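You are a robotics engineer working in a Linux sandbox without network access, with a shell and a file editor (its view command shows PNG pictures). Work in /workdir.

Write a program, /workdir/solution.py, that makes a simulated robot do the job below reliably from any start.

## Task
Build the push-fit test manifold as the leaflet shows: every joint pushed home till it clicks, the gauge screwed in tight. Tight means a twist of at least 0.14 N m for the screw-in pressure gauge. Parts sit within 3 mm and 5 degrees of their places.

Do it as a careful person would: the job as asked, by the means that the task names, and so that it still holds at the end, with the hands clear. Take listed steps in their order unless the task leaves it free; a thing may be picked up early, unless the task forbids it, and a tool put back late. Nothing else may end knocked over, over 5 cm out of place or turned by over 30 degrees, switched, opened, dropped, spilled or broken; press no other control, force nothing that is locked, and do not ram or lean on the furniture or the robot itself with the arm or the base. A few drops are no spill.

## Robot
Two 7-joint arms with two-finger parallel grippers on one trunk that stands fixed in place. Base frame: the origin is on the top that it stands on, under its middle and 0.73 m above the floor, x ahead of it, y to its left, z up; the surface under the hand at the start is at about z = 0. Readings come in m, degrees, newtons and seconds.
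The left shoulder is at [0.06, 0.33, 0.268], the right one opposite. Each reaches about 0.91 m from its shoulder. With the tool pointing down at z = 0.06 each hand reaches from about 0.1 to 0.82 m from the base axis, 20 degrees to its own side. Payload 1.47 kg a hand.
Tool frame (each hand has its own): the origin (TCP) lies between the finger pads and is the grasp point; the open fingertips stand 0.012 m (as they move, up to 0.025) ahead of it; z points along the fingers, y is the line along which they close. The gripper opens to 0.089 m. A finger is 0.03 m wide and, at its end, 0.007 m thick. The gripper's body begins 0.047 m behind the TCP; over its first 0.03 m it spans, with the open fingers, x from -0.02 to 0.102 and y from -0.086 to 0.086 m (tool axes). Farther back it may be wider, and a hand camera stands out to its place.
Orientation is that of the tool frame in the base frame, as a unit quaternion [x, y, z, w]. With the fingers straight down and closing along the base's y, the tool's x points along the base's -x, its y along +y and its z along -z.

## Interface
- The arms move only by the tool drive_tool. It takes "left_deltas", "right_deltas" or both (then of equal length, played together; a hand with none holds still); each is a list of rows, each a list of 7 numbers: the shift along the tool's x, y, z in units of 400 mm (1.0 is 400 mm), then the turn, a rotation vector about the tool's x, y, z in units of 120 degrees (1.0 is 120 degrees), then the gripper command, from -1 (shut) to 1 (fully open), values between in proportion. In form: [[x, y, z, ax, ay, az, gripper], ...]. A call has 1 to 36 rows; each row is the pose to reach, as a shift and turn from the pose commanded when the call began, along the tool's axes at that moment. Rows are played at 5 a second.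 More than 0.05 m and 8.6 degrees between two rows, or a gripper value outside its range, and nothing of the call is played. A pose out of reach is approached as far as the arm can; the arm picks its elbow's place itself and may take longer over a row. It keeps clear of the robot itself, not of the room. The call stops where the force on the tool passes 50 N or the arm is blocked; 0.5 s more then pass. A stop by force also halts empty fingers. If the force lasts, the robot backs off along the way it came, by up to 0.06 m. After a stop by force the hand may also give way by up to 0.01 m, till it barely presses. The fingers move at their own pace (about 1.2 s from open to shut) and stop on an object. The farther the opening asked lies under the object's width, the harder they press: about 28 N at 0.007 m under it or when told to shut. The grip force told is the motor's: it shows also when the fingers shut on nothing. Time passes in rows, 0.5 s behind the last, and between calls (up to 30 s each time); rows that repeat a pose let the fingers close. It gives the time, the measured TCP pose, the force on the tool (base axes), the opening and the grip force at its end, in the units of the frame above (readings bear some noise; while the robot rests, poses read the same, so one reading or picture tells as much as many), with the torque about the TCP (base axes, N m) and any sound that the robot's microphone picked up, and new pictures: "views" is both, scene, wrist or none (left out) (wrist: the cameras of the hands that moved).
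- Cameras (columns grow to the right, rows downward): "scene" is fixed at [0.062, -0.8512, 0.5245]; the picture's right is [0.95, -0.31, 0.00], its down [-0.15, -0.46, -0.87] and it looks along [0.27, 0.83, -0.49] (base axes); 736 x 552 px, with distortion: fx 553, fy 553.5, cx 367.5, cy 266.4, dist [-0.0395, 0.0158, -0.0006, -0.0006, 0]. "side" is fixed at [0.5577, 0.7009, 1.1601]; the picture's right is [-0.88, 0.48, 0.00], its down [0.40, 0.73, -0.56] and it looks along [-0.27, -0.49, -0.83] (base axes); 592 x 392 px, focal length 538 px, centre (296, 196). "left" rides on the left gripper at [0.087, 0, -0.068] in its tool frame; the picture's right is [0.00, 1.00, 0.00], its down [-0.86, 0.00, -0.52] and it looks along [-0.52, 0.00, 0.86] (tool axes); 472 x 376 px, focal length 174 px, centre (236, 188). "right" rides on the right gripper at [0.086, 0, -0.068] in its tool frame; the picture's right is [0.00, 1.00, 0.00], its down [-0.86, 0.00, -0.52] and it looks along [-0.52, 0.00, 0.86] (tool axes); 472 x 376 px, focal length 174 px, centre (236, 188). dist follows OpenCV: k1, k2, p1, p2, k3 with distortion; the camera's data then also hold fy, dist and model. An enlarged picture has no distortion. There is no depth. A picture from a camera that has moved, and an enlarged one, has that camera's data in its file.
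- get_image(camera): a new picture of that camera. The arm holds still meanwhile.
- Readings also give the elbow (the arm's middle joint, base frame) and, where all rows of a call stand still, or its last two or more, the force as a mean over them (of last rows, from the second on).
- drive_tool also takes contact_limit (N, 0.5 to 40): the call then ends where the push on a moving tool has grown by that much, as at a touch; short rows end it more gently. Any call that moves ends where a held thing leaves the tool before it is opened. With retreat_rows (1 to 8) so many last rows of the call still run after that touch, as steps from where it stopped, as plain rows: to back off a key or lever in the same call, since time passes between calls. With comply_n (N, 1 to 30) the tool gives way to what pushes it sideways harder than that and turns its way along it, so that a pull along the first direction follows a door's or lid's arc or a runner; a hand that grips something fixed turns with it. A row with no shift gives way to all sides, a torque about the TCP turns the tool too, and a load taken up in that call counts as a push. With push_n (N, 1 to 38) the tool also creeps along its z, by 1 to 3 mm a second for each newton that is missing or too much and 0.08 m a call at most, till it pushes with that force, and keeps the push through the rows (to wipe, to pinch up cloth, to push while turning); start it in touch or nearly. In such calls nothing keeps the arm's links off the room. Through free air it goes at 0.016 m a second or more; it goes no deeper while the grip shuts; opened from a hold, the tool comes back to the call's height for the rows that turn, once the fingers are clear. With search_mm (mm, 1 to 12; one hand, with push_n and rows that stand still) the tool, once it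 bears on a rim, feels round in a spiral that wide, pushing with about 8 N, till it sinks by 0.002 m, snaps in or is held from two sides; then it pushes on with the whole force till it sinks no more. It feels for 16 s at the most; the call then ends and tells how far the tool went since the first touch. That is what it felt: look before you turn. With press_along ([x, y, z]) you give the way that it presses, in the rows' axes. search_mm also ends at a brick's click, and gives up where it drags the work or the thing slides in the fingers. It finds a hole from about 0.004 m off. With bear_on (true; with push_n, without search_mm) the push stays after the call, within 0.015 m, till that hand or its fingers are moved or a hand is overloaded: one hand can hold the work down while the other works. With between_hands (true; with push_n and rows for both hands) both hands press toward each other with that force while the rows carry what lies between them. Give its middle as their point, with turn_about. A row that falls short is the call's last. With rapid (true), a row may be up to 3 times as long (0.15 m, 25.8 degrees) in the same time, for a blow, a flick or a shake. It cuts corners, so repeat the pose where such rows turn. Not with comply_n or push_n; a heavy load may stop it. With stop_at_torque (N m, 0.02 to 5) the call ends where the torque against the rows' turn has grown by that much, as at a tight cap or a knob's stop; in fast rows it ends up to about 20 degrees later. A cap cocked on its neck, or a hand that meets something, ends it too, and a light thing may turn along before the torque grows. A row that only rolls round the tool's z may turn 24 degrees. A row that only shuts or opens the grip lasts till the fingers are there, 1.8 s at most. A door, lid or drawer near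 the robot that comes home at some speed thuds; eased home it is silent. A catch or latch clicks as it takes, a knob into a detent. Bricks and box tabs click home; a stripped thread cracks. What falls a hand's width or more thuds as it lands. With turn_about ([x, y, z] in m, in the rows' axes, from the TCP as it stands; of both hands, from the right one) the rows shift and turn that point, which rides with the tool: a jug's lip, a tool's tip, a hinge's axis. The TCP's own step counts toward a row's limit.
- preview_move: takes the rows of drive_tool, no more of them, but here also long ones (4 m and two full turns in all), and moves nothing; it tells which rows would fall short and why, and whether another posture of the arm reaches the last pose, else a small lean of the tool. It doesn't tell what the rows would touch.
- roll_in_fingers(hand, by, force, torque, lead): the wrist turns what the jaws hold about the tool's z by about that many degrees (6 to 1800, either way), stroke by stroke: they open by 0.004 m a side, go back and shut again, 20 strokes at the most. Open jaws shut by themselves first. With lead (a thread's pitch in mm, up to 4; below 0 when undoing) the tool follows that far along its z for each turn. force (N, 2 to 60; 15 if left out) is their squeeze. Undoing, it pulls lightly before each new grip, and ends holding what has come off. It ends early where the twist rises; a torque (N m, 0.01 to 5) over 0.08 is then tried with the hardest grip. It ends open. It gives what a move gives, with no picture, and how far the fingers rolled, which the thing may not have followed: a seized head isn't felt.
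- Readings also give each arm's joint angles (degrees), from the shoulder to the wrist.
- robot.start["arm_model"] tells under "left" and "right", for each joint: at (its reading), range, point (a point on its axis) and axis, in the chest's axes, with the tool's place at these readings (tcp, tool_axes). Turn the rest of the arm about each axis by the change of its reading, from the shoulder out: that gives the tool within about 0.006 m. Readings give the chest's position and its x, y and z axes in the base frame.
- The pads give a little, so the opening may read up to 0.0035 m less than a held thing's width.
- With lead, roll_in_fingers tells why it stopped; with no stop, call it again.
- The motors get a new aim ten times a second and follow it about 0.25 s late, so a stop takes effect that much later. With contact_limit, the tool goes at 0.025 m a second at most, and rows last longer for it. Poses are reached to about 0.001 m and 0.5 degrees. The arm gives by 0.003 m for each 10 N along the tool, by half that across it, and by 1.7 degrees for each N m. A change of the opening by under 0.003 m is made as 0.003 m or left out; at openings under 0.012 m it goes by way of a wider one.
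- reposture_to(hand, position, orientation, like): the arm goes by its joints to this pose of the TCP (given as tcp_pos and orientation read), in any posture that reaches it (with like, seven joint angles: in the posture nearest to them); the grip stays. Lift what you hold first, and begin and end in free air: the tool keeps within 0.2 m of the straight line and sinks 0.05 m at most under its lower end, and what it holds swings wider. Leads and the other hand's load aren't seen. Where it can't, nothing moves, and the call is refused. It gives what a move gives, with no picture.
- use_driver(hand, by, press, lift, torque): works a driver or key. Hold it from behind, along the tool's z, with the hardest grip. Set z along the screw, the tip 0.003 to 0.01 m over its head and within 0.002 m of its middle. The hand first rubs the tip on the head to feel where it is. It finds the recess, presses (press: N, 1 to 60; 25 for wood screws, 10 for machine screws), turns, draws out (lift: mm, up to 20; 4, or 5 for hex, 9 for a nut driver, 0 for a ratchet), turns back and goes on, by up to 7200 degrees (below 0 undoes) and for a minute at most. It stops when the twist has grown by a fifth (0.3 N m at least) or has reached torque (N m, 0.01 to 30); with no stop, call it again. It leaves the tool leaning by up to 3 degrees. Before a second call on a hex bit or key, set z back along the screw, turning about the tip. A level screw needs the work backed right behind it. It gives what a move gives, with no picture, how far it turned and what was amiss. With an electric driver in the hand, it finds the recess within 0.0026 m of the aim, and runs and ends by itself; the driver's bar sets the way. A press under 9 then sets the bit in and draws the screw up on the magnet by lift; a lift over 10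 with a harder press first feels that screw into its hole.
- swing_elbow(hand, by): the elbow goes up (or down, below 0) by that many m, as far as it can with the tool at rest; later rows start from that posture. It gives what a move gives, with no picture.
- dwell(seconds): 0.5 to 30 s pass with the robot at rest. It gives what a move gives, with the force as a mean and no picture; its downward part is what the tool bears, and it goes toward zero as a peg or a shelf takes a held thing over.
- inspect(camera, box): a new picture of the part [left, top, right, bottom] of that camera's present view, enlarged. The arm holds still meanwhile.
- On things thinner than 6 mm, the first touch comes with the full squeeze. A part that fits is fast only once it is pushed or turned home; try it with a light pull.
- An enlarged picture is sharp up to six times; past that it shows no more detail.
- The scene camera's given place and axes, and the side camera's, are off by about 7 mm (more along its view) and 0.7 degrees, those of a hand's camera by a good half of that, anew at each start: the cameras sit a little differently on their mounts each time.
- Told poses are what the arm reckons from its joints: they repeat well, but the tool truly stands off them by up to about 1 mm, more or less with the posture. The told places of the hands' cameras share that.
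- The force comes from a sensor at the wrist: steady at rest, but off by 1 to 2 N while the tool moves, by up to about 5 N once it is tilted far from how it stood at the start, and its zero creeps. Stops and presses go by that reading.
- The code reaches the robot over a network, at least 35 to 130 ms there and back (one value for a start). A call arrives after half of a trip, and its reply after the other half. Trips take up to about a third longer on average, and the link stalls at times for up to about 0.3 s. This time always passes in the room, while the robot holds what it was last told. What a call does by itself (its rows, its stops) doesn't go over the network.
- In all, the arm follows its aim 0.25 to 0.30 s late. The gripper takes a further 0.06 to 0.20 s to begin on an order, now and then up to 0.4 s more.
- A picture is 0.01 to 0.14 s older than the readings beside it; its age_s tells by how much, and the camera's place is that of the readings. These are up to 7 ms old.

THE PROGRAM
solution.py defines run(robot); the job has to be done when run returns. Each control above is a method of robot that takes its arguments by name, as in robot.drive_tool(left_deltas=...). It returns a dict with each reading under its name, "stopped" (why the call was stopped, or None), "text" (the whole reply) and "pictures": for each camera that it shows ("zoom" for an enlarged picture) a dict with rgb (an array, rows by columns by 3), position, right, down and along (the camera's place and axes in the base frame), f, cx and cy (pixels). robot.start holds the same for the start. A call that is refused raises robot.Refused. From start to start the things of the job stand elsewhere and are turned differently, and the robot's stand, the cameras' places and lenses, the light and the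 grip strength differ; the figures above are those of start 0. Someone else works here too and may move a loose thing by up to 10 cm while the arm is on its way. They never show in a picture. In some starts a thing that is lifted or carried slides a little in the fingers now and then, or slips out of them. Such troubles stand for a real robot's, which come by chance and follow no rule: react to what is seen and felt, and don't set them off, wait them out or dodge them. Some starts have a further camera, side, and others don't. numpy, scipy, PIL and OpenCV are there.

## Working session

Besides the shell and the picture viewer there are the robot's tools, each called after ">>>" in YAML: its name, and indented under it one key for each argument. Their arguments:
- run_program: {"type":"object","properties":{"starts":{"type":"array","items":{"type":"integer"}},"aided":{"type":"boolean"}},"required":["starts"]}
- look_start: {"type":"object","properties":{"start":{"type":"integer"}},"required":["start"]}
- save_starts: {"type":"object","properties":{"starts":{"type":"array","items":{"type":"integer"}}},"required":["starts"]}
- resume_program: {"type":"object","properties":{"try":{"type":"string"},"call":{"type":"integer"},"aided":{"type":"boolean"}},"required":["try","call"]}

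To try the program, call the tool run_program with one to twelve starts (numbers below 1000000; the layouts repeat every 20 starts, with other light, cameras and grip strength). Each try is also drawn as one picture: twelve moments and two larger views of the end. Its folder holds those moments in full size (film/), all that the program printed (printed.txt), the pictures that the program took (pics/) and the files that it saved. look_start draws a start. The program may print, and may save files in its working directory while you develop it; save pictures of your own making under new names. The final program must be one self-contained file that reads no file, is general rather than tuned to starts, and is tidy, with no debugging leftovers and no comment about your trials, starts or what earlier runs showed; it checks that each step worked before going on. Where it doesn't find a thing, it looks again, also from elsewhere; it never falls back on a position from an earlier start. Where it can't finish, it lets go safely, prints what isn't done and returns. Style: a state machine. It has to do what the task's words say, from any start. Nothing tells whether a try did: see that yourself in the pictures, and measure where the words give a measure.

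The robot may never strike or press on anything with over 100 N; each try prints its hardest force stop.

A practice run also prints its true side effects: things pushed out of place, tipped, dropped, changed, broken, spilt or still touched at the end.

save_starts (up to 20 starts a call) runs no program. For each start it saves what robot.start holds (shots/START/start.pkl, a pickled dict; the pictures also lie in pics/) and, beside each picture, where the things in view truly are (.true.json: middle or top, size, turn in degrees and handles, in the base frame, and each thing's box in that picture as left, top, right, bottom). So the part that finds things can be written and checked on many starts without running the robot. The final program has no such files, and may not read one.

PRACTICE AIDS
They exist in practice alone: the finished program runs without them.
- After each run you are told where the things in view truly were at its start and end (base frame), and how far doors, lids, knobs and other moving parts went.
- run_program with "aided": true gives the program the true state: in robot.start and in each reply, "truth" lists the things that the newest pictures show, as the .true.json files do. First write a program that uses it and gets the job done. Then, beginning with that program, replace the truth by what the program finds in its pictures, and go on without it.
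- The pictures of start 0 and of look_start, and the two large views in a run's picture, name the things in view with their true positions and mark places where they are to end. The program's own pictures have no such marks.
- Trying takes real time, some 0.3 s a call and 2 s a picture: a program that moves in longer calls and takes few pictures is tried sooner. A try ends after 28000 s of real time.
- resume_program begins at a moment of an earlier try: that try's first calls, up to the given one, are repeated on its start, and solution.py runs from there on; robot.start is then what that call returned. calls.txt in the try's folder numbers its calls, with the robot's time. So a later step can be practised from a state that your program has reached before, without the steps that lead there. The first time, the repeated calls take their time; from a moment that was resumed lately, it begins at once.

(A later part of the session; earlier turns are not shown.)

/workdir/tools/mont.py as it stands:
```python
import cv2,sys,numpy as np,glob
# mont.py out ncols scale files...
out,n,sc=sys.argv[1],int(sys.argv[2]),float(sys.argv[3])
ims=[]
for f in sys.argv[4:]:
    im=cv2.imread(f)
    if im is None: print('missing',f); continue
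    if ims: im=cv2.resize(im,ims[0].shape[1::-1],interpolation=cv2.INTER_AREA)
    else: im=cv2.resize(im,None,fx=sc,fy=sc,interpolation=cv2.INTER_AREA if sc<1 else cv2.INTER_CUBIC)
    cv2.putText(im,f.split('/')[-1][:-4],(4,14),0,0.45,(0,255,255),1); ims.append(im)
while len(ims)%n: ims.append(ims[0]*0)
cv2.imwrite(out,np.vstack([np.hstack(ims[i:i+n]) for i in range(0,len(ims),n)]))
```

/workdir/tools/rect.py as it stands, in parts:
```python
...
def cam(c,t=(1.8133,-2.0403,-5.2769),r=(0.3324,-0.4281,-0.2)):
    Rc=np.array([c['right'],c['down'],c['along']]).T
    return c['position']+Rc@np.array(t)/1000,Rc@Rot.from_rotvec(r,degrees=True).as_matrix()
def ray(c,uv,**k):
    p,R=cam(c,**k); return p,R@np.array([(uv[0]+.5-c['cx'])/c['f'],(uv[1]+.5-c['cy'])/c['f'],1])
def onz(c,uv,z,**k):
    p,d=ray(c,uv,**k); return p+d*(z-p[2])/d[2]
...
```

>>> run_program:
  starts: [0]

```text
start 0: the program ran to its end; ended at 70 s after 43 calls; force stops 0; side effects: none; picture: runs/008_start0/film.png
truly, at the start (base frame, m): red-taped copper pipe middle [0.345, 0.385, 0.07], turned -90.0 degrees; blue-taped copper pipe middle [0.345, 0.325, 0.043], turned -90.0 degrees; green-taped copper pipe middle [0.265, 0.385, 0.055], turned -90.0 degrees; push-fit gauge fitting middle [0.376, -0.017, 0.013], turned -160.0 degrees; screw-in pressure gauge middle [0.425, -0.101, 0.022], turned -178.0 degrees; push-fit relief valve middle [0.221, -0.437, 0.012], turned -83.0 degrees; push-fit shut-off valve middle [0.388, -0.221, 0.016], turned 93.0 degrees; yellow-taped copper pipe middle [0.384, 0.142, 0.008], turned -45.0 degrees; push-fit stop end middle [0.091, -0.231, 0.016], turned -59.0 degrees; leaflet middle [0.551, 0.174, 0.133], turned -84.0 degrees
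truly, at the end (base frame, m): red-taped copper pipe middle [0.345, 0.385, 0.07], turned -90.0 degrees; blue-taped copper pipe middle [0.345, 0.325, 0.043], turned -90.0 degrees; green-taped copper pipe middle [0.265, 0.385, 0.055], turned -90.0 degrees; push-fit gauge fitting middle [0.376, -0.017, 0.013], turned -160.0 degrees; screw-in pressure gauge middle [0.425, -0.101, 0.022], turned -178.0 degrees; push-fit relief valve middle [0.221, -0.437, 0.012], turned -83.0 degrees; push-fit shut-off valve middle [0.388, -0.221, 0.016], turned 93.0 degrees; yellow-taped copper pipe middle [0.384, 0.142, 0.008], turned -45.0 degrees; push-fit stop end middle [0.091, -0.231, 0.016], turned -59.0 degrees; leaflet middle [0.551, 0.174, 0.133], turned -84.0 degrees
  0.6 -0.1] [0.11 0.11 0.11] F [0.1, 0.2, -0.2] w 0.0295 q [ -4 -40  21 145  14  73   8] 
 r t 31.9 [ 0.3656 -0.3653  0.3229] e [0.2 0.1 0.2] [ 0.12 -0.02 -0.11] F [0.2, -0.2, 0.0] w 0.0887 q [  27  -20  -37  117    4   99 -141] 
 r t 34.8 [ 0.3293 -0.0191  0.3226] e [-0.8  0.9 -0.1] [-0.09 -0.18  0.14] F [0.8, -0.8, -0.4] w 0.0887 q [  50    2  -10   98   16   99 -141] 
 r t 38.3 [ 0.2006 -0.0496  0.3224] e [ 0.6  0.5 -0.3] [-0.01  0.02 -0.08] F [-0.4, 0.1, -0.2] w 0.0887 q [ 37 -52  11 148  29  68 -52] 
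 r t 41.9 [0.3688 0.1859 0.3215] e [-11.3 -14.1  -1.2] [ 0.08 -0.27 -4.95] F [0.7, -0.6, 0.0] w 0.0887 q [  48   55    9   20   16  118 -115] ['right hand out of reach, approached as far as the arm can: row 12 (row 12: the arm is stretched; short by 0.018 m and 5.0 degrees)']
 r t 46.4 [ 0.3176 -0.3591  0.2109] e [-59.2 -12.3  -2. ] [ 0.06 -0.03 -5.29] F [0.1, -0.1, -0.4] w 0.0887 q [  12  -34  -23  148   -2   76 -135] 
 right t 47.2 [0.3178, -0.3588, 0.2109] [0.421, 0.897, 0.056, -0.118] F [0.1, -0.1, -0.3] T [0.03, 0.03, 0.0] w 0.0887 0.1 q [  12.  -34.  -23.  148.   -2.   76. -135.]  
 right t 48.7 [0.3177, -0.3588, 0.2109] [0.42, 0.898, 0.056, -0.118] F [0.2, 0.3, -0.3] T [-0.04, 0.05, 0.02] w 0.0601 0.0 q [  12.  -34.  -23.  148.   -2.   76. -135.]  
 right t 50.0 [0.3177, -0.3588, 0.2108] [0.42, 0.898, 0.056, -0.118] F [0.3, 0.2, -0.2] T [-0.03, 0.05, 0.01] w 0.04 0.0 q [  12.  -34.  -23.  148.   -2.   76. -135.]  
 right t 51.3 [0.3177, -0.3588, 0.2108] [0.42, 0.898, 0.056, -0.118] F [0.3, 0.3, -0.2] T [-0.03, 0.05, 0.02] w 0.0201 0.1 q [  12.  -34.  -23.  148.   -2.   76. -135.]  
repost 4.3 right t 55.6 [0.3501, -0.0997, 0.3297] [1.0, -0.001, 0.0, -0.001] F [0.5, 0.1, -0.1] T [-0.02, 0.08, 0.0] w 0.0201 0.1 q [ 37. -21.   1. 121.   0.  80.  38.]  
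repost 2.2 right t 57.8 [0.3501, -0.3999, 0.3303] [-0.499, 0.867, 0.0, 0.0] F [0.5, -0.4, -0.1] T [0.04, 0.08, 0.01] w 0.0201 0.0 q [-15. -35.   1. 132.   0.  84. 106.]  
repost 5.9 right t 63.7 [0.3494, -0.0995, 0.3303] [1.0, 0.0, 0.003, -0.002] F [0.1, 0.3, -0.2] T [-0.05, 0.01, 0.0] w 0.0201 0.2 q [  11.   10.   32.   90.  175.  -82. -136.]  
repost 5.8 right t 69.5 [0.3495, -0.0998, 0.3298] [1.0, -0.001, -0.001, 0.0] F [0.4, 0.1, -0.3] T [-0.02, 0.06, 0.01] w 0.0201 0.1 q [ 87. -28. -38. 120. -17.  83.  55.]  
{'stopped': None, 'text': 'every row is in reach', 'every row is in reach': '', 'pictures': {}}
{'stopped': None, 'text': 'every row is in reach', 'every row is in reach': '', 'pictures': {}}
```

```bash
cd /workdir; head -12 runs/008*/printed.txt | cut -c1-200; cd runs/008*; python3 ../../tools/mont.py ../../view/a.png 4 1 g_*.png s0.png s0_*.png s1_*.png s2_0.png s3_0.png f88.png f20.png
```

```text
 r t 4.7 [ 0.33   -0.2202  0.2501] e [ 0.  -0.2  0.1] [-0.16 -0.16  0.08] F [0.1, 0.0, 0.1] w 0.0887 q [ 17 -37   4 146   2  71 -70] 
 l t 13.1 [0.3299 0.0997 0.3601] e [-0.1 -0.3  0.1] [-0.08 -0.    0.  ] F [-0.4, 0.2, 0.1] w 0.0887 q [  7 -40   6 141  50  75  90] 
 right t 15.0 [0.33, -0.2199, 0.2501] [0.706, 0.708, -0.001, 0.002] F [0.0, 0.1, 0.0] T [-0.02, 0.01, 0.0] w 0.0295 0.0 q [ 18. -37.   4. 146.   2.  71. -70.]  
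 r t 18.3 [ 0.3302 -0.2194  0.2499] e [ 0.2  0.6 -0.1] [0.11 0.11 0.11] F [0.1, 0.2, -0.2] w 0.0295 q [ -4 -40  21 145  14  73   8] 
 r t 31.9 [ 0.3656 -0.3653  0.3229] e [0.2 0.1 0.2] [ 0.12 -0.02 -0.11] F [0.2, -0.2, 0.0] w 0.0887 q [  27  -20  -37  117    4   99 -141] 
 r t 34.8 [ 0.3293 -0.0191  0.3226] e [-0.8  0.9 -0.1] [-0.09 -0.18  0.14] F [0.8, -0.8, -0.4] w 0.0887 q [  50    2  -10   98   16   99 -141] 
 r t 38.3 [ 0.2006 -0.0496  0.3224] e [ 0.6  0.5 -0.3] [-0.01  0.02 -0.08] F [-0.4, 0.1, -0.2] w 0.0887 q [ 37 -52  11 148  29  68 -52] 
 r t 41.9 [0.3688 0.1859 0.3215] e [-11.3 -14.1  -1.2] [ 0.08 -0.27 -4.95] F [0.7, -0.6, 0.0] w 0.0887 q [  48   55    9   20   16  118 -115] ['right hand out of reach, approached as far as the arm ca
 r t 46.4 [ 0.3176 -0.3591  0.2109] e [-59.2 -12.3  -2. ] [ 0.06 -0.03 -5.29] F [0.1, -0.1, -0.4] w 0.0887 q [  12  -34  -23  148   -2   76 -135] 
 right t 47.2 [0.3178, -0.3588, 0.2109] [0.421, 0.897, 0.056, -0.118] F [0.1, -0.1, -0.3] T [0.03, 0.03, 0.0] w 0.0887 0.1 q [  12.  -34.  -23.  148.   -2.   76. -135.]  
 right t 48.7 [0.3177, -0.3588, 0.2109] [0.42, 0.898, 0.056, -0.118] F [0.2, 0.3, -0.3] T [-0.04, 0.05, 0.02] w 0.0601 0.0 q [  12.  -34.  -23.  148.   -2.   76. -135.]  
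 right t 50.0 [0.3177, -0.3588, 0.2108] [0.42, 0.898, 0.056, -0.118] F [0.3, 0.2, -0.2] T [-0.03, 0.05, 0.01] w 0.04 0.0 q [  12.  -34.  -23.  148.   -2.   76. -135.]  
```

View /workdir/view/a.png

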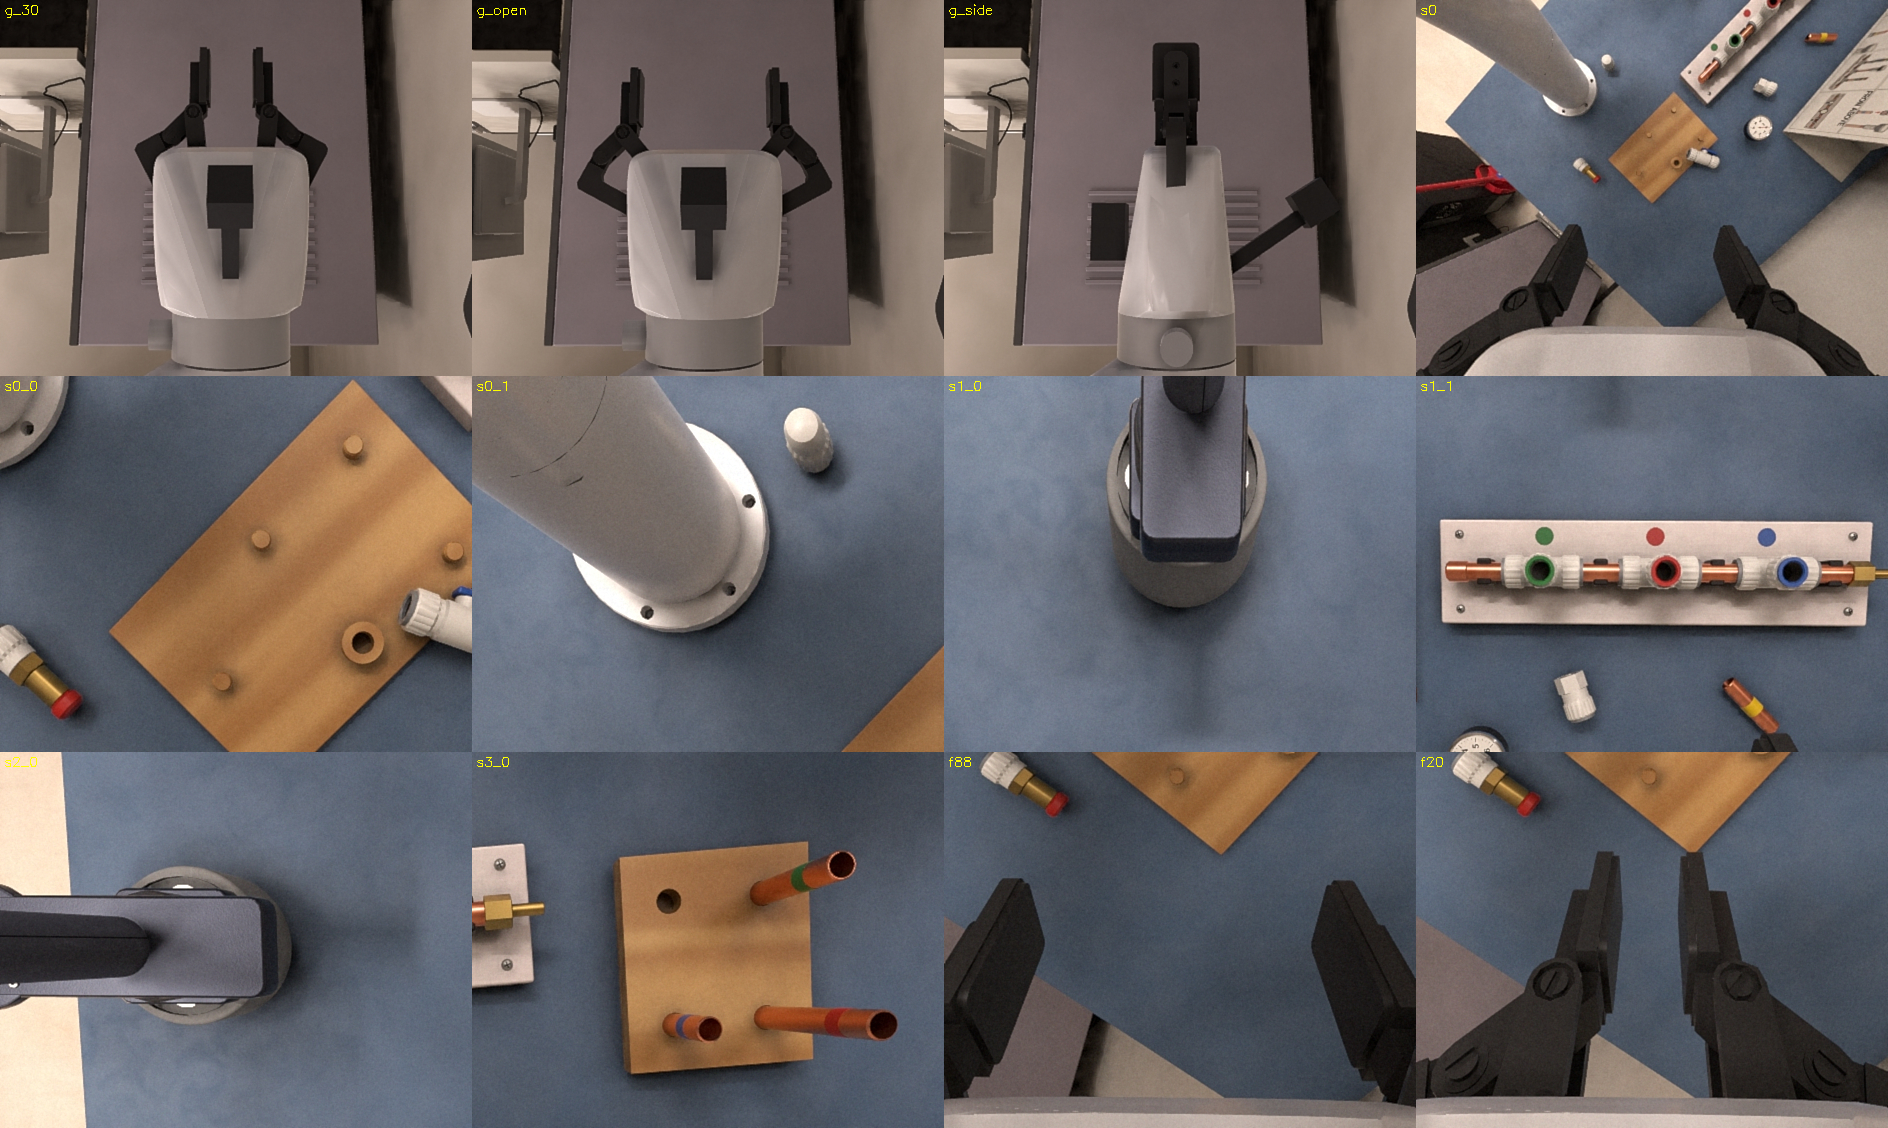

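```bash
cd /workdir; cat > tools/o1.py <<'E'
import sys; sys.path.insert(0,'tools')
from rect import *
K=dict(r=(0.3324,-0.4281,-0.415))
P={c['name']:c for c in pickle.load(open('runs/008_start0/pics.pkl','rb'))}
def ortho(c,x0,y0,w,z,n=460):
    p,R=cam(c,**K); g=(np.arange(n)/n-.5)*w
    X=np.stack([x0-g[:,None]+0*g,y0-g[None]+0*g[:,None],np.full((n,n),z)],-1); X=(X-p)@R
    im=cv2.remap(c['rgb'][:,:,::-1],(c['cx']-.5+c['f']*X[...,0]/X[...,2]).astype('f4'),(c['cy']-.5+c['f']*X[...,1]/X[...,2]).astype('f4'),cv2.INTER_CUBIC)
    for v in np.arange(-1,1,.05):
        i=int(round((x0-v)/w*n+n/2)); j=int(round((y0-v)/w*n+n/2))
        cv2.line(im,(0,i),(n,i),(0,200,200)); cv2.line(im,(j,0),(j,n),(0,200,200))
        cv2.putText(im,f'{v:.2f}',(0,i),0,.35,(0,255,255)); cv2.putText(im,f'{v:.2f}',(j,10),0,.35,(0,255,255))
    print(c['name'],p)
    return im
o=[ortho(P['s0_0'],.29,-.28,.3,.005),ortho(P['s2_1'],.29,-.28,.3,.005),ortho(P['s3_0'],.3,.35,.2,.03),ortho(P['s1_1'],.265,.05,.46,.02),ortho(P['s2_0'],0,0,.3,.05),ortho(P['s1'],0.3,0,1.3,.0)]
cv2.imwrite('view/a.png',np.vstack([np.hstack(o[:3]),np.hstack(o[3:])]))
def tri(*a):
    A=np.zeros((3,3));b=np.zeros(3)
    for n,uv in a:
        p,d=ray(P[n],uv,**K); d/=np.linalg.norm(d); M=np.eye(3)-np.outer(d,d); A+=M; b+=M@p
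    return np.linalg.solve(A,b)
print('mast bracket front',tri(('s1_0',(245,162)),('s2_0',(261,194))),'pole front',tri(('s1_0',(245,37)),('s2_0',(152,192))))
for z in (.02,.025,.03,.035): print(z,onz(P['s3_0'],(292,265),z,**K),onz(P['s3_0'],(290,143),z,**K))
for z in (.005,.012,.015,.02): print(z,[onz(P['s0_0'],u,z,**K)[:2] for u in [(353,3),(110,255),(353,69),(260,163),(222,305),(454,175),(362,266)]])
E
python3 tools/o1.py
```

```text
s0_0 [ 0.3298 -0.3268  0.4255]
s2_1 [0.2023 0.0027 0.4249]
s3_0 [0.3161 0.1918 0.4242]
s1_1 [ 0.2769 -0.0179  0.4249]
s2_0 [0.2023 0.0027 0.4249]
s1 [ 0.2768 -0.0176  0.4249]
mast bracket front [0.069  0.     0.0995] pole front [ 0.0136 -0.0003  0.1056]
0.02 [0.3449 0.3841 0.02  ] [0.2663 0.3851 0.02  ]
0.025 [0.3446 0.3817 0.025 ] [0.267  0.3827 0.025 ]
0.03 [0.3442 0.3794 0.03  ] [0.2676 0.3803 0.03  ]
0.035 [0.3439 0.377  0.035 ] [0.2682 0.3779 0.035 ]
0.005 [array([ 0.2357, -0.1661]), array([ 0.2365, -0.3841]), array([ 0.2639, -0.1933]), array([ 0.2636, -0.2749]), array([ 0.3098, -0.3556]), array([ 0.3555, -0.1929]), array([ 0.3556, -0.2739])]
0.012 [array([ 0.2372, -0.1687]), array([ 0.238 , -0.3832]), array([ 0.265 , -0.1956]), array([ 0.2647, -0.2758]), array([ 0.3102, -0.3551]), array([ 0.355 , -0.1951]), array([ 0.3552, -0.2747])]
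0.015 [array([ 0.2379, -0.1699]), array([ 0.2387, -0.3828]), array([ 0.2655, -0.1965]), array([ 0.2651, -0.2761]), array([ 0.3103, -0.3549]), array([ 0.3549, -0.1961]), array([ 0.355 , -0.2751])]
0.02 [array([ 0.239 , -0.1718]), array([ 0.2398, -0.3821]), array([ 0.2662, -0.1981]), array([ 0.2659, -0.2767]), array([ 0.3106, -0.3546]), array([ 0.3545, -0.1976]), array([ 0.3547, -0.2758])]
```

View /workdir/view/a.png

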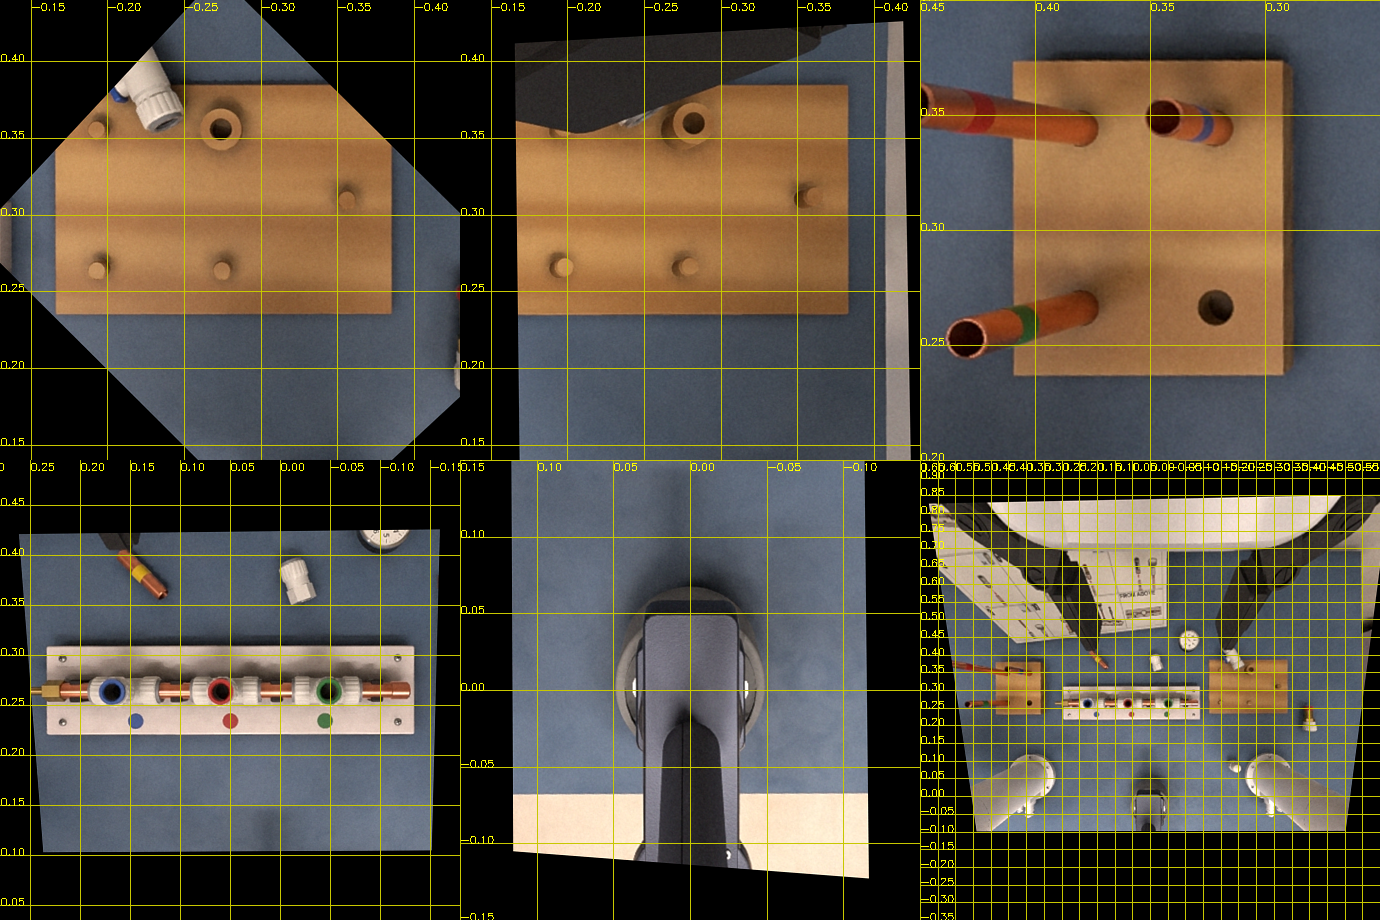

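```bash
cd /workdir && ls && ls exp tools runs && cat exp/base.py && cat exp/kin.py
```

```text
exp
pics
runs
shots
solution.py
start0
tools
view
exp:
base.py
e1.py
e2.py
e3.py
e4.py
kin.py

runs:
002_start14
003_start14
004_start2
005_start0
006_start0
007_start0
008_start0

tools:
ba.py
c1.py
k1.py
m1.py
mont.py
o1.py
rect.py
import numpy as np, cv2, pickle
from scipy.spatial.transform import Rotation as Rot
np.set_printoptions(precision=4,suppress=True,linewidth=200)
DOWN=Rot.from_quat([0,1,0,0])
def ori(yaw=0,pitch=0):
    """yaw about base z; pitch>0 leans the fingertips toward the camera's side"""
    return Rot.from_euler('z',yaw,degrees=True)*DOWN*Rot.from_euler('y',pitch,degrees=True)
class B:
    def __init__(s,robot):
        s.robot=robot; s.r=robot.start; s.g={'left':1,'right':1}; s.pics=[]
        for h in s.g:
            if s.r[h+'_finger_force']>3: s.g[h]=-1
    def pose(s,h): return np.array(s.r[h+'_tcp_pos']),Rot.from_quat(s.r[h+'_orientation'])
    def say(s,h,tag=''):
        r=s.r
        extra=[l for l in r['text'].split('\n') if not l.startswith(('left','right','chest','clock'))]
        print(tag,h,'t',r['clock'],r[h+'_tcp_pos'],r[h+'_orientation'],'F',r[h+'_contact_force'],'T',r[h+'_wrist_torque'],'w',r[h+'_width'],r[h+'_finger_force'],'q',np.round(r[h+'_joint angles']),r['stopped'] or '',extra or '')
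    def move(s,h,p=None,R=None,g=None,step=0.03,astep=7,hold=0,tag='',**kw):
        p0,R0=s.pose(h)
        p=p0 if p is None else np.array(p,float); R=R0 if R is None else R
        if g is not None: s.g[h]=g
        d=R0.inv().apply(p-p0); rv=(R0.inv()*R).as_rotvec(degrees=True)
        n=min(36-hold,max(1,int(np.ceil(max(np.linalg.norm(d)/step,np.linalg.norm(rv)/astep)))))
        rows=[[*(d*k/n/0.4),*(rv*k/n/120),s.g[h]] for k in list(range(1,n+1))+[n]*hold]
        s.r=s.robot.drive_tool(**{h+'_deltas':rows},**kw); s.say(h,tag); return s.r
    def still(s,h,n=2,g=None,tag='',**kw):
        if g is not None: s.g[h]=g
        s.r=s.robot.drive_tool(**{h+'_deltas':[[0,0,0,0,0,0,s.g[h]]]*n},**kw); s.say(h,tag); return s.r
    def pic(s,cam,name=None):
        r=s.robot.get_image(camera=cam); c=r['pictures'][cam]; s.keep(c,cam,name); return c
    def keep(s,c,cam,name):
        c=dict(c); c['cam']=cam; c['name']=name
        for h in ('left','right'): c['hand_'+h]=(s.r[h+'_tcp_pos'],s.r[h+'_orientation'],s.r[h+'_width'])
        s.pics.append(c)
        if name: cv2.imwrite(name+'.png',c['rgb'][:,:,::-1])
    def zoom(s,cam,p,w,name=None,c=None):
        if c is None:
            if cam in s.g:
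                p0,R=s.pose(cam); c=dict(position=p0+R.apply([.0865,0,-.068]),right=R.apply([0,1,0]),down=R.apply([-.856,0,-.517]),along=R.apply([-.517,0,.856]),f=174.1,cx=236,cy=188,shape=(376,472))
            else: c=dict(s.robot.start['pictures'][cam]); c['shape']=c['rgb'].shape[:2]
        H,W=c['shape']
        d=np.array(p)-c['position']; z=d@c['along']; u=c['cx']+c['f']*(d@c['right'])/z; v=c['cy']+c['f']*(d@c['down'])/z
        hh=w/z*c['f']
        q=s.robot.inspect(camera=cam,box=[int(max(0,u-hh)),int(max(0,v-hh*.8)),int(min(W,u+hh)),int(min(H,v+hh*.8))])
        s.keep(q['pictures']['zoom'],cam,name); return q['pictures']['zoom']
    def dump(s): pickle.dump(s.pics,open('pics.pkl','wb'))
def gw(w): return 2*w/0.0888-1
class C(B):
    """tracks the commanded pose; (yaw,pitch) interpolation"""
    def __init__(s,robot):
        B.__init__(s,robot); s.cmd={h:s.pose(h) for h in s.g}; s.yp={h:(0.,0.) for h in s.g}
    def go(s,h,p=None,yaw=None,pitch=None,g=None,step=0.04,astep=8,hold=0,tag='',quiet=False,**kw):
        p0,R0=s.cmd[h]; y0,t0=s.yp[h]
        p=p0 if p is None else np.array(p,float); yaw=y0 if yaw is None else yaw; pitch=t0 if pitch is None else pitch
        if g is not None: s.g[h]=g
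        n=max(1,int(np.ceil(max(np.linalg.norm(p-p0)/step,np.hypot(yaw-y0,pitch-t0)/astep)-1e-6)))
        ps=[(p0+(p-p0)*k/n,ori(y0+(yaw-y0)*k/n,t0+(pitch-t0)*k/n)) for k in list(range(1,n+1))+[n]*hold]
        for i in range(0,len(ps),18):
            p0,R0=s.cmd[h]
            rows=[[*(R0.inv().apply(a-p0)/0.4),*((R0.inv()*R).as_rotvec(degrees=True)/120),s.g[h]] for a,R in ps[i:i+18]]
            s.r=s.robot.drive_tool(**{h+'_deltas':rows},**kw); s.cmd[h]=ps[i:i+18][-1]
            if s.r['stopped']: s.cmd[h]=s.pose(h); break
        s.yp[h]=(yaw,pitch)
        pm,Rm=s.pose(h); r=s.r
        extra=[l[:150] for l in r['text'].split('\n') if not l.startswith(('left_','right_','left j','right j','chest','clock'))]
        if not quiet or extra: print(tag,h[0],'t',r['clock'],pm,'e',np.round((pm-p)*1000,1),np.round((Rm*ori(yaw,pitch).inv()).as_rotvec(degrees=True),2),'F',r[h+'_contact_force'],'w',r[h+'_width'],'q',np.round(r[h+'_joint angles']).astype(int),extra or '')
        return r
def cam_over(target,height,yaw,pitch):
    return np.array(target)+[0,0,height]-ori(yaw,pitch).apply([.0865,0,-.067])
class Kin:
    def __init__(s,start,h):
        m=start['arm_model'][h]; o=np.array(start['chest position'])
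        s.q0=np.radians(m['at']); s.pt=np.array(m['point'])+o; s.ax=np.array(m['axis']); s.ax/=np.linalg.norm(s.ax,axis=1)[:,None]
        s.tcp=np.array(m['tcp'])+o; s.R=Rot.from_matrix(np.array(m['tool_axes']).T).as_matrix(); s.lim=np.radians(m['range'])
    def fk(s,q):
        R=np.eye(3); t=np.zeros(3); P=[];A=[]
        for i in range(7):
            p=R@s.pt[i]+t; a=R@s.ax[i]; P.append(p);A.append(a)
            Q=Rot.from_rotvec(a*(q[i]-s.q0[i])).as_matrix(); R=Q@R; t=Q@(t-p)+p
        return R@s.tcp+t,R@s.R,np.array(P),np.array(A)
    def ik(s,q,p,R,it=30,null=None):
        q=q.copy()
        for _ in range(it):
            x,Rx,P,A=s.fk(q); e=np.r_[p-x,Rot.from_matrix(R@Rx.T).as_rotvec()*.3]
            J=np.r_[np.cross(A,x-P).T,A.T*.3]; Ji=J.T@np.linalg.inv(J@J.T+1e-5*np.eye(6))
            d=Ji@e
            if null is not None: d+=(np.eye(7)-Ji@J)@null(q)
            q=np.clip(q+d/max(1,abs(d).max()/.3),*s.lim.T)
            if abs(d).max()<1e-4: break
        return q,np.linalg.norm(e)
```

```bash
cd /workdir && cat exp/e4.py && cat tools/ba.py && ls shots/0 shots/0/pics && cat shots/0/pics/*left*.true.json | head -80
```

```text
import time
def run(robot):
    b=C(robot)
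    # the right gripper as the left camera sees it
    b.go('left',[0.30,0.25,0.33],0,0,quiet=True)
    b.go('right',[0.33,-0.22,0.25],-90,0,hold=1)
    b.go('left',[0.33,0.12,0.33],-90+360-360,0,quiet=True) if 0 else None
    b.go('left',[0.33,0.10,0.36],270,-45,hold=1)
    c=[0.33,-0.22,0.32]
    b.zoom('left',c,0.16,'g_open')
    b.still('right',1,g=gw(0.03)); b.zoom('left',c,0.16,'g_30')
    b.go('right',None,-180,0,hold=1); b.zoom('left',c,0.16,'g_side')
    b.go('right',None,-90,0,g=1,quiet=True)
    b.go('left',[0.30,0.45,0.33],0,0,quiet=True)
    for i,(p,yaw) in enumerate([([.33,-.33,.42],-45),([.28,-0.02,.42],0),([.2,0.0,.42],-90),([.33,.2,.42],0)]):
        b.go('right',cam_over(p,0,yaw,25),yaw,25,hold=1); b.pic('right',f's{i}')
        for j,q in enumerate([[[.27,-.3,0],[.1,-.33,0]],[[.03,0,.03],[.265,.05,.02]],[[.03,0,.03],[.27,-.3,0]],[[.3,.35,.02],[.265,.05,.02]]][i]):
            b.zoom('right',q,0.2 if q[1]==.05 else 0.15,f's{i}_{j}')
    b.go('right',cam_over([.33,-.3,.3],0,-45,15),-45,15,hold=1)
    for w in (0.0888,0.06,0.04,0.02):
        b.still('right',1,g=gw(w)); p,R=b.pose('right'); b.zoom('right',p,0.065,f'f{int(w*1000)}')
    # reposture
    for p,yaw,like in [([.35,-.1,.33],-180,[40,-10,0,120,0,70,40]),([.35,-.4,.33],-300,[-14,-20,0,130,0,70,106]),([.35,-.1,.33],-180,[40,20,0,100,179,-80,-140]),([.35,-.1,.33],-180,[80,-30,-50,120,-20,80,40])]:
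        t=b.r['clock']
        try:
            b.r=robot.reposture_to(hand='right',position=p,orientation=ori(yaw).as_quat().tolist(),like=like); b.say('right',f'repost {b.r["clock"]-t:.1f}')
        except robot.Refused as e: print('refused',e)
    r=robot.preview_move(right_deltas=[[0,0,0.3,0,0,0,1],[-0.6,-0.4,0.6,0,0,0,1],[-0.7,-0.5,0.75,0,0,0,1]]); print(r)
    r=robot.preview_move(right_deltas=[[0,0,0.3,0,0,0,1]]); print(r)
    b.dump()
import pickle,numpy as np,cv2,sys
from scipy.spatial.transform import Rotation as Rot
from scipy.optimize import least_squares
np.set_printoptions(precision=4,suppress=True,linewidth=200)
def masks(rgb):
    f=cv2.GaussianBlur(rgb.astype(np.float32),(0,0),0.7)+3; r,g,b=f[...,0],f[...,1],f[...,2]
    return dict(red=(r>1.9*g)&(r>1.9*b)&(abs(g-b)<0.25*g+6)&(r>70),green=(g>1.3*r)&(g>1.3*b)&(g>45),blue=(b>1.55*r)&(b>1.38*g)&(b>70))
def feats(c):
    out={}
    for k,m in masks(c['rgb']).items():
        cs,hi=cv2.findContours(m.astype(np.uint8),cv2.RETR_CCOMP,cv2.CHAIN_APPROX_NONE)
        for i,ct in enumerate(cs):
            if hi[0][i][3]>=0 or len(ct)<20: continue
            x,y,w,h=cv2.boundingRect(ct)
            if x==0 or y==0 or x+w>=472 or y+h>=376: continue
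            e=cv2.fitEllipse(ct); A=np.pi*e[1][0]*e[1][1]/4
            if abs(cv2.contourArea(ct)/A-1)>0.03: continue
            mm=np.zeros(m.shape,np.uint8); cv2.drawContours(mm,[ct],-1,1,-1)
            fill=m[mm>0].mean()
            if fill>0.95: out[k+'_dot']=(np.array(e[0]),e[1])
            elif hi[0][i][2]>=0: out[k+'_ring']=(np.array(e[0]),e[1])
    return out
if __name__=='__main__':
    P=pickle.load(open(sys.argv[1],'rb'))
    obs=[]
    for c in P:
        for k,(uv,ax) in feats(c).items(): obs.append((c,k,uv,ax))
    names=sorted({o[1] for o in obs}); print(len(obs),names)
    for mode in ('cam','tcp'):
      for cal in (0,1):
        def res(x):
            pts=x[6:].reshape(-1,3); r=[]
            for c,k,uv,ax in obs:
                Rc=np.array([c['right'],c['down'],c['along']]).T; pc=c['position']
                if mode=='tcp':
                    p,q,w=c['hand_'+c['cam']]; R=Rot.from_quat(q); pc=p+R.apply([.0865,0,-.067])
                if cal: pc=pc+Rc@x[:3]; Rc=Rc@Rot.from_rotvec(x[3:6]).as_matrix()
                d=(pts[names.index(k)]-pc)@Rc
                r+=list((np.array([c['cx'],c['cy']])+c['f']*d[:2]/d[2]-uv-0.5)*d[2]/c['f']*1000)
            return np.r_[r,x[:3]/0.004*.2,x[3:6]/0.007*.2]
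        s=least_squares(res,np.r_[np.zeros(6),np.tile([.27,.05,.03],len(names))],x_scale=0.001,loss='soft_l1',f_scale=0.5)
        print(mode,cal,'rms mm',np.sqrt(np.mean(s.fun**2)),'med',np.median(abs(s.fun)),s.x[:3]*1000,np.degrees(s.x[3:6]))
        if cal:
          for n,p in zip(names,s.x[6:].reshape(-1,3)):
            dia=[min(ax)*((p-c['position'])@c['along'])/c['f'] for c,k,uv,ax in obs if k==n]
            print('   ',n,p,np.array(dia))
shots/0:
pics
start.pkl

shots/0/pics:
000_left.json
000_left.png
000_left.true.json
000_right.json
000_right.png
000_right.true.json
000_scene.json
000_scene.png
000_scene.true.json
000_side.json
000_side.png
000_side.true.json
{"time_s": 0.0, "things": [{"name": "red-taped copper pipe", "centre": [0.345, 0.385, 0.07], "size": [0.015, 0.015, 0.13], "yaw": -90.0, "tilt": 0, "foot_top_z": [0.005, 0.135], "box": [336, 92, 404, 113]}, {"name": "blue-taped copper pipe", "centre": [0.345, 0.325, 0.043], "size": [0.015, 0.015, 0.075], "yaw": -90.0, "tilt": 0, "foot_top_z": [0.005, 0.08], "box": [299, 92, 325, 107]}, {"name": "green-taped copper pipe", "centre": [0.265, 0.385, 0.055], "size": [0.015, 0.015, 0.1], "yaw": -90.0, "tilt": 0, "foot_top_z": [0.005, 0.105], "box": [353, 1, 421, 40]}, {"name": "push-fit gauge fitting", "centre": [0.376, -0.017, 0.013], "size": [0.027, 0.027, 0.041], "yaw": -160.0, "tilt": 95, "foot_top_z": [-0.002, 0.029], "box": [85, 101, 116, 130]}, {"name": "screw-in pressure gauge", "centre": [0.425, -0.101, 0.022], "size": [0.05, 0.05, 0.043], "yaw": -178.0, "tilt": 0, "foot_top_z": [0.0, 0.043], "box": [36, 132, 78, 163]}, {"name": "push-fit relief valve", "centre": [0.221, -0.437, 0.012], "size": [0.027, 0.027, 0.068], "yaw": -83.0, "tilt": 92, "foot_top_z": [-0.007, 0.031]}, {"name": "push-fit shut-off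 valve", "centre": [0.388, -0.221, 0.016], "size": [0.027, 0.037, 0.074], "yaw": 93.0, "tilt": 96, "foot_top_z": [-0.006, 0.038], "box": [0, 120, 16, 146]}, {"name": "yellow-taped copper pipe", "centre": [0.384, 0.142, 0.008], "size": [0.015, 0.015, 0.06], "yaw": -45.0, "tilt": 90, "foot_top_z": [0.0, 0.015], "box": [179, 105, 211, 136]}, {"name": "push-fit stop end", "centre": [0.091, -0.231, 0.016], "size": [0.027, 0.027, 0.031], "yaw": -59.0, "tilt": 0, "foot_top_z": [0.0, 0.031]}, {"name": "leaflet", "centre": [0.551, 0.174, 0.133], "size": [0.42, 0.193, 0.265], "yaw": -84.0, "tilt": 0, "foot_top_z": [0.0, 0.265], "box": [56, 147, 368, 334]}]}
```

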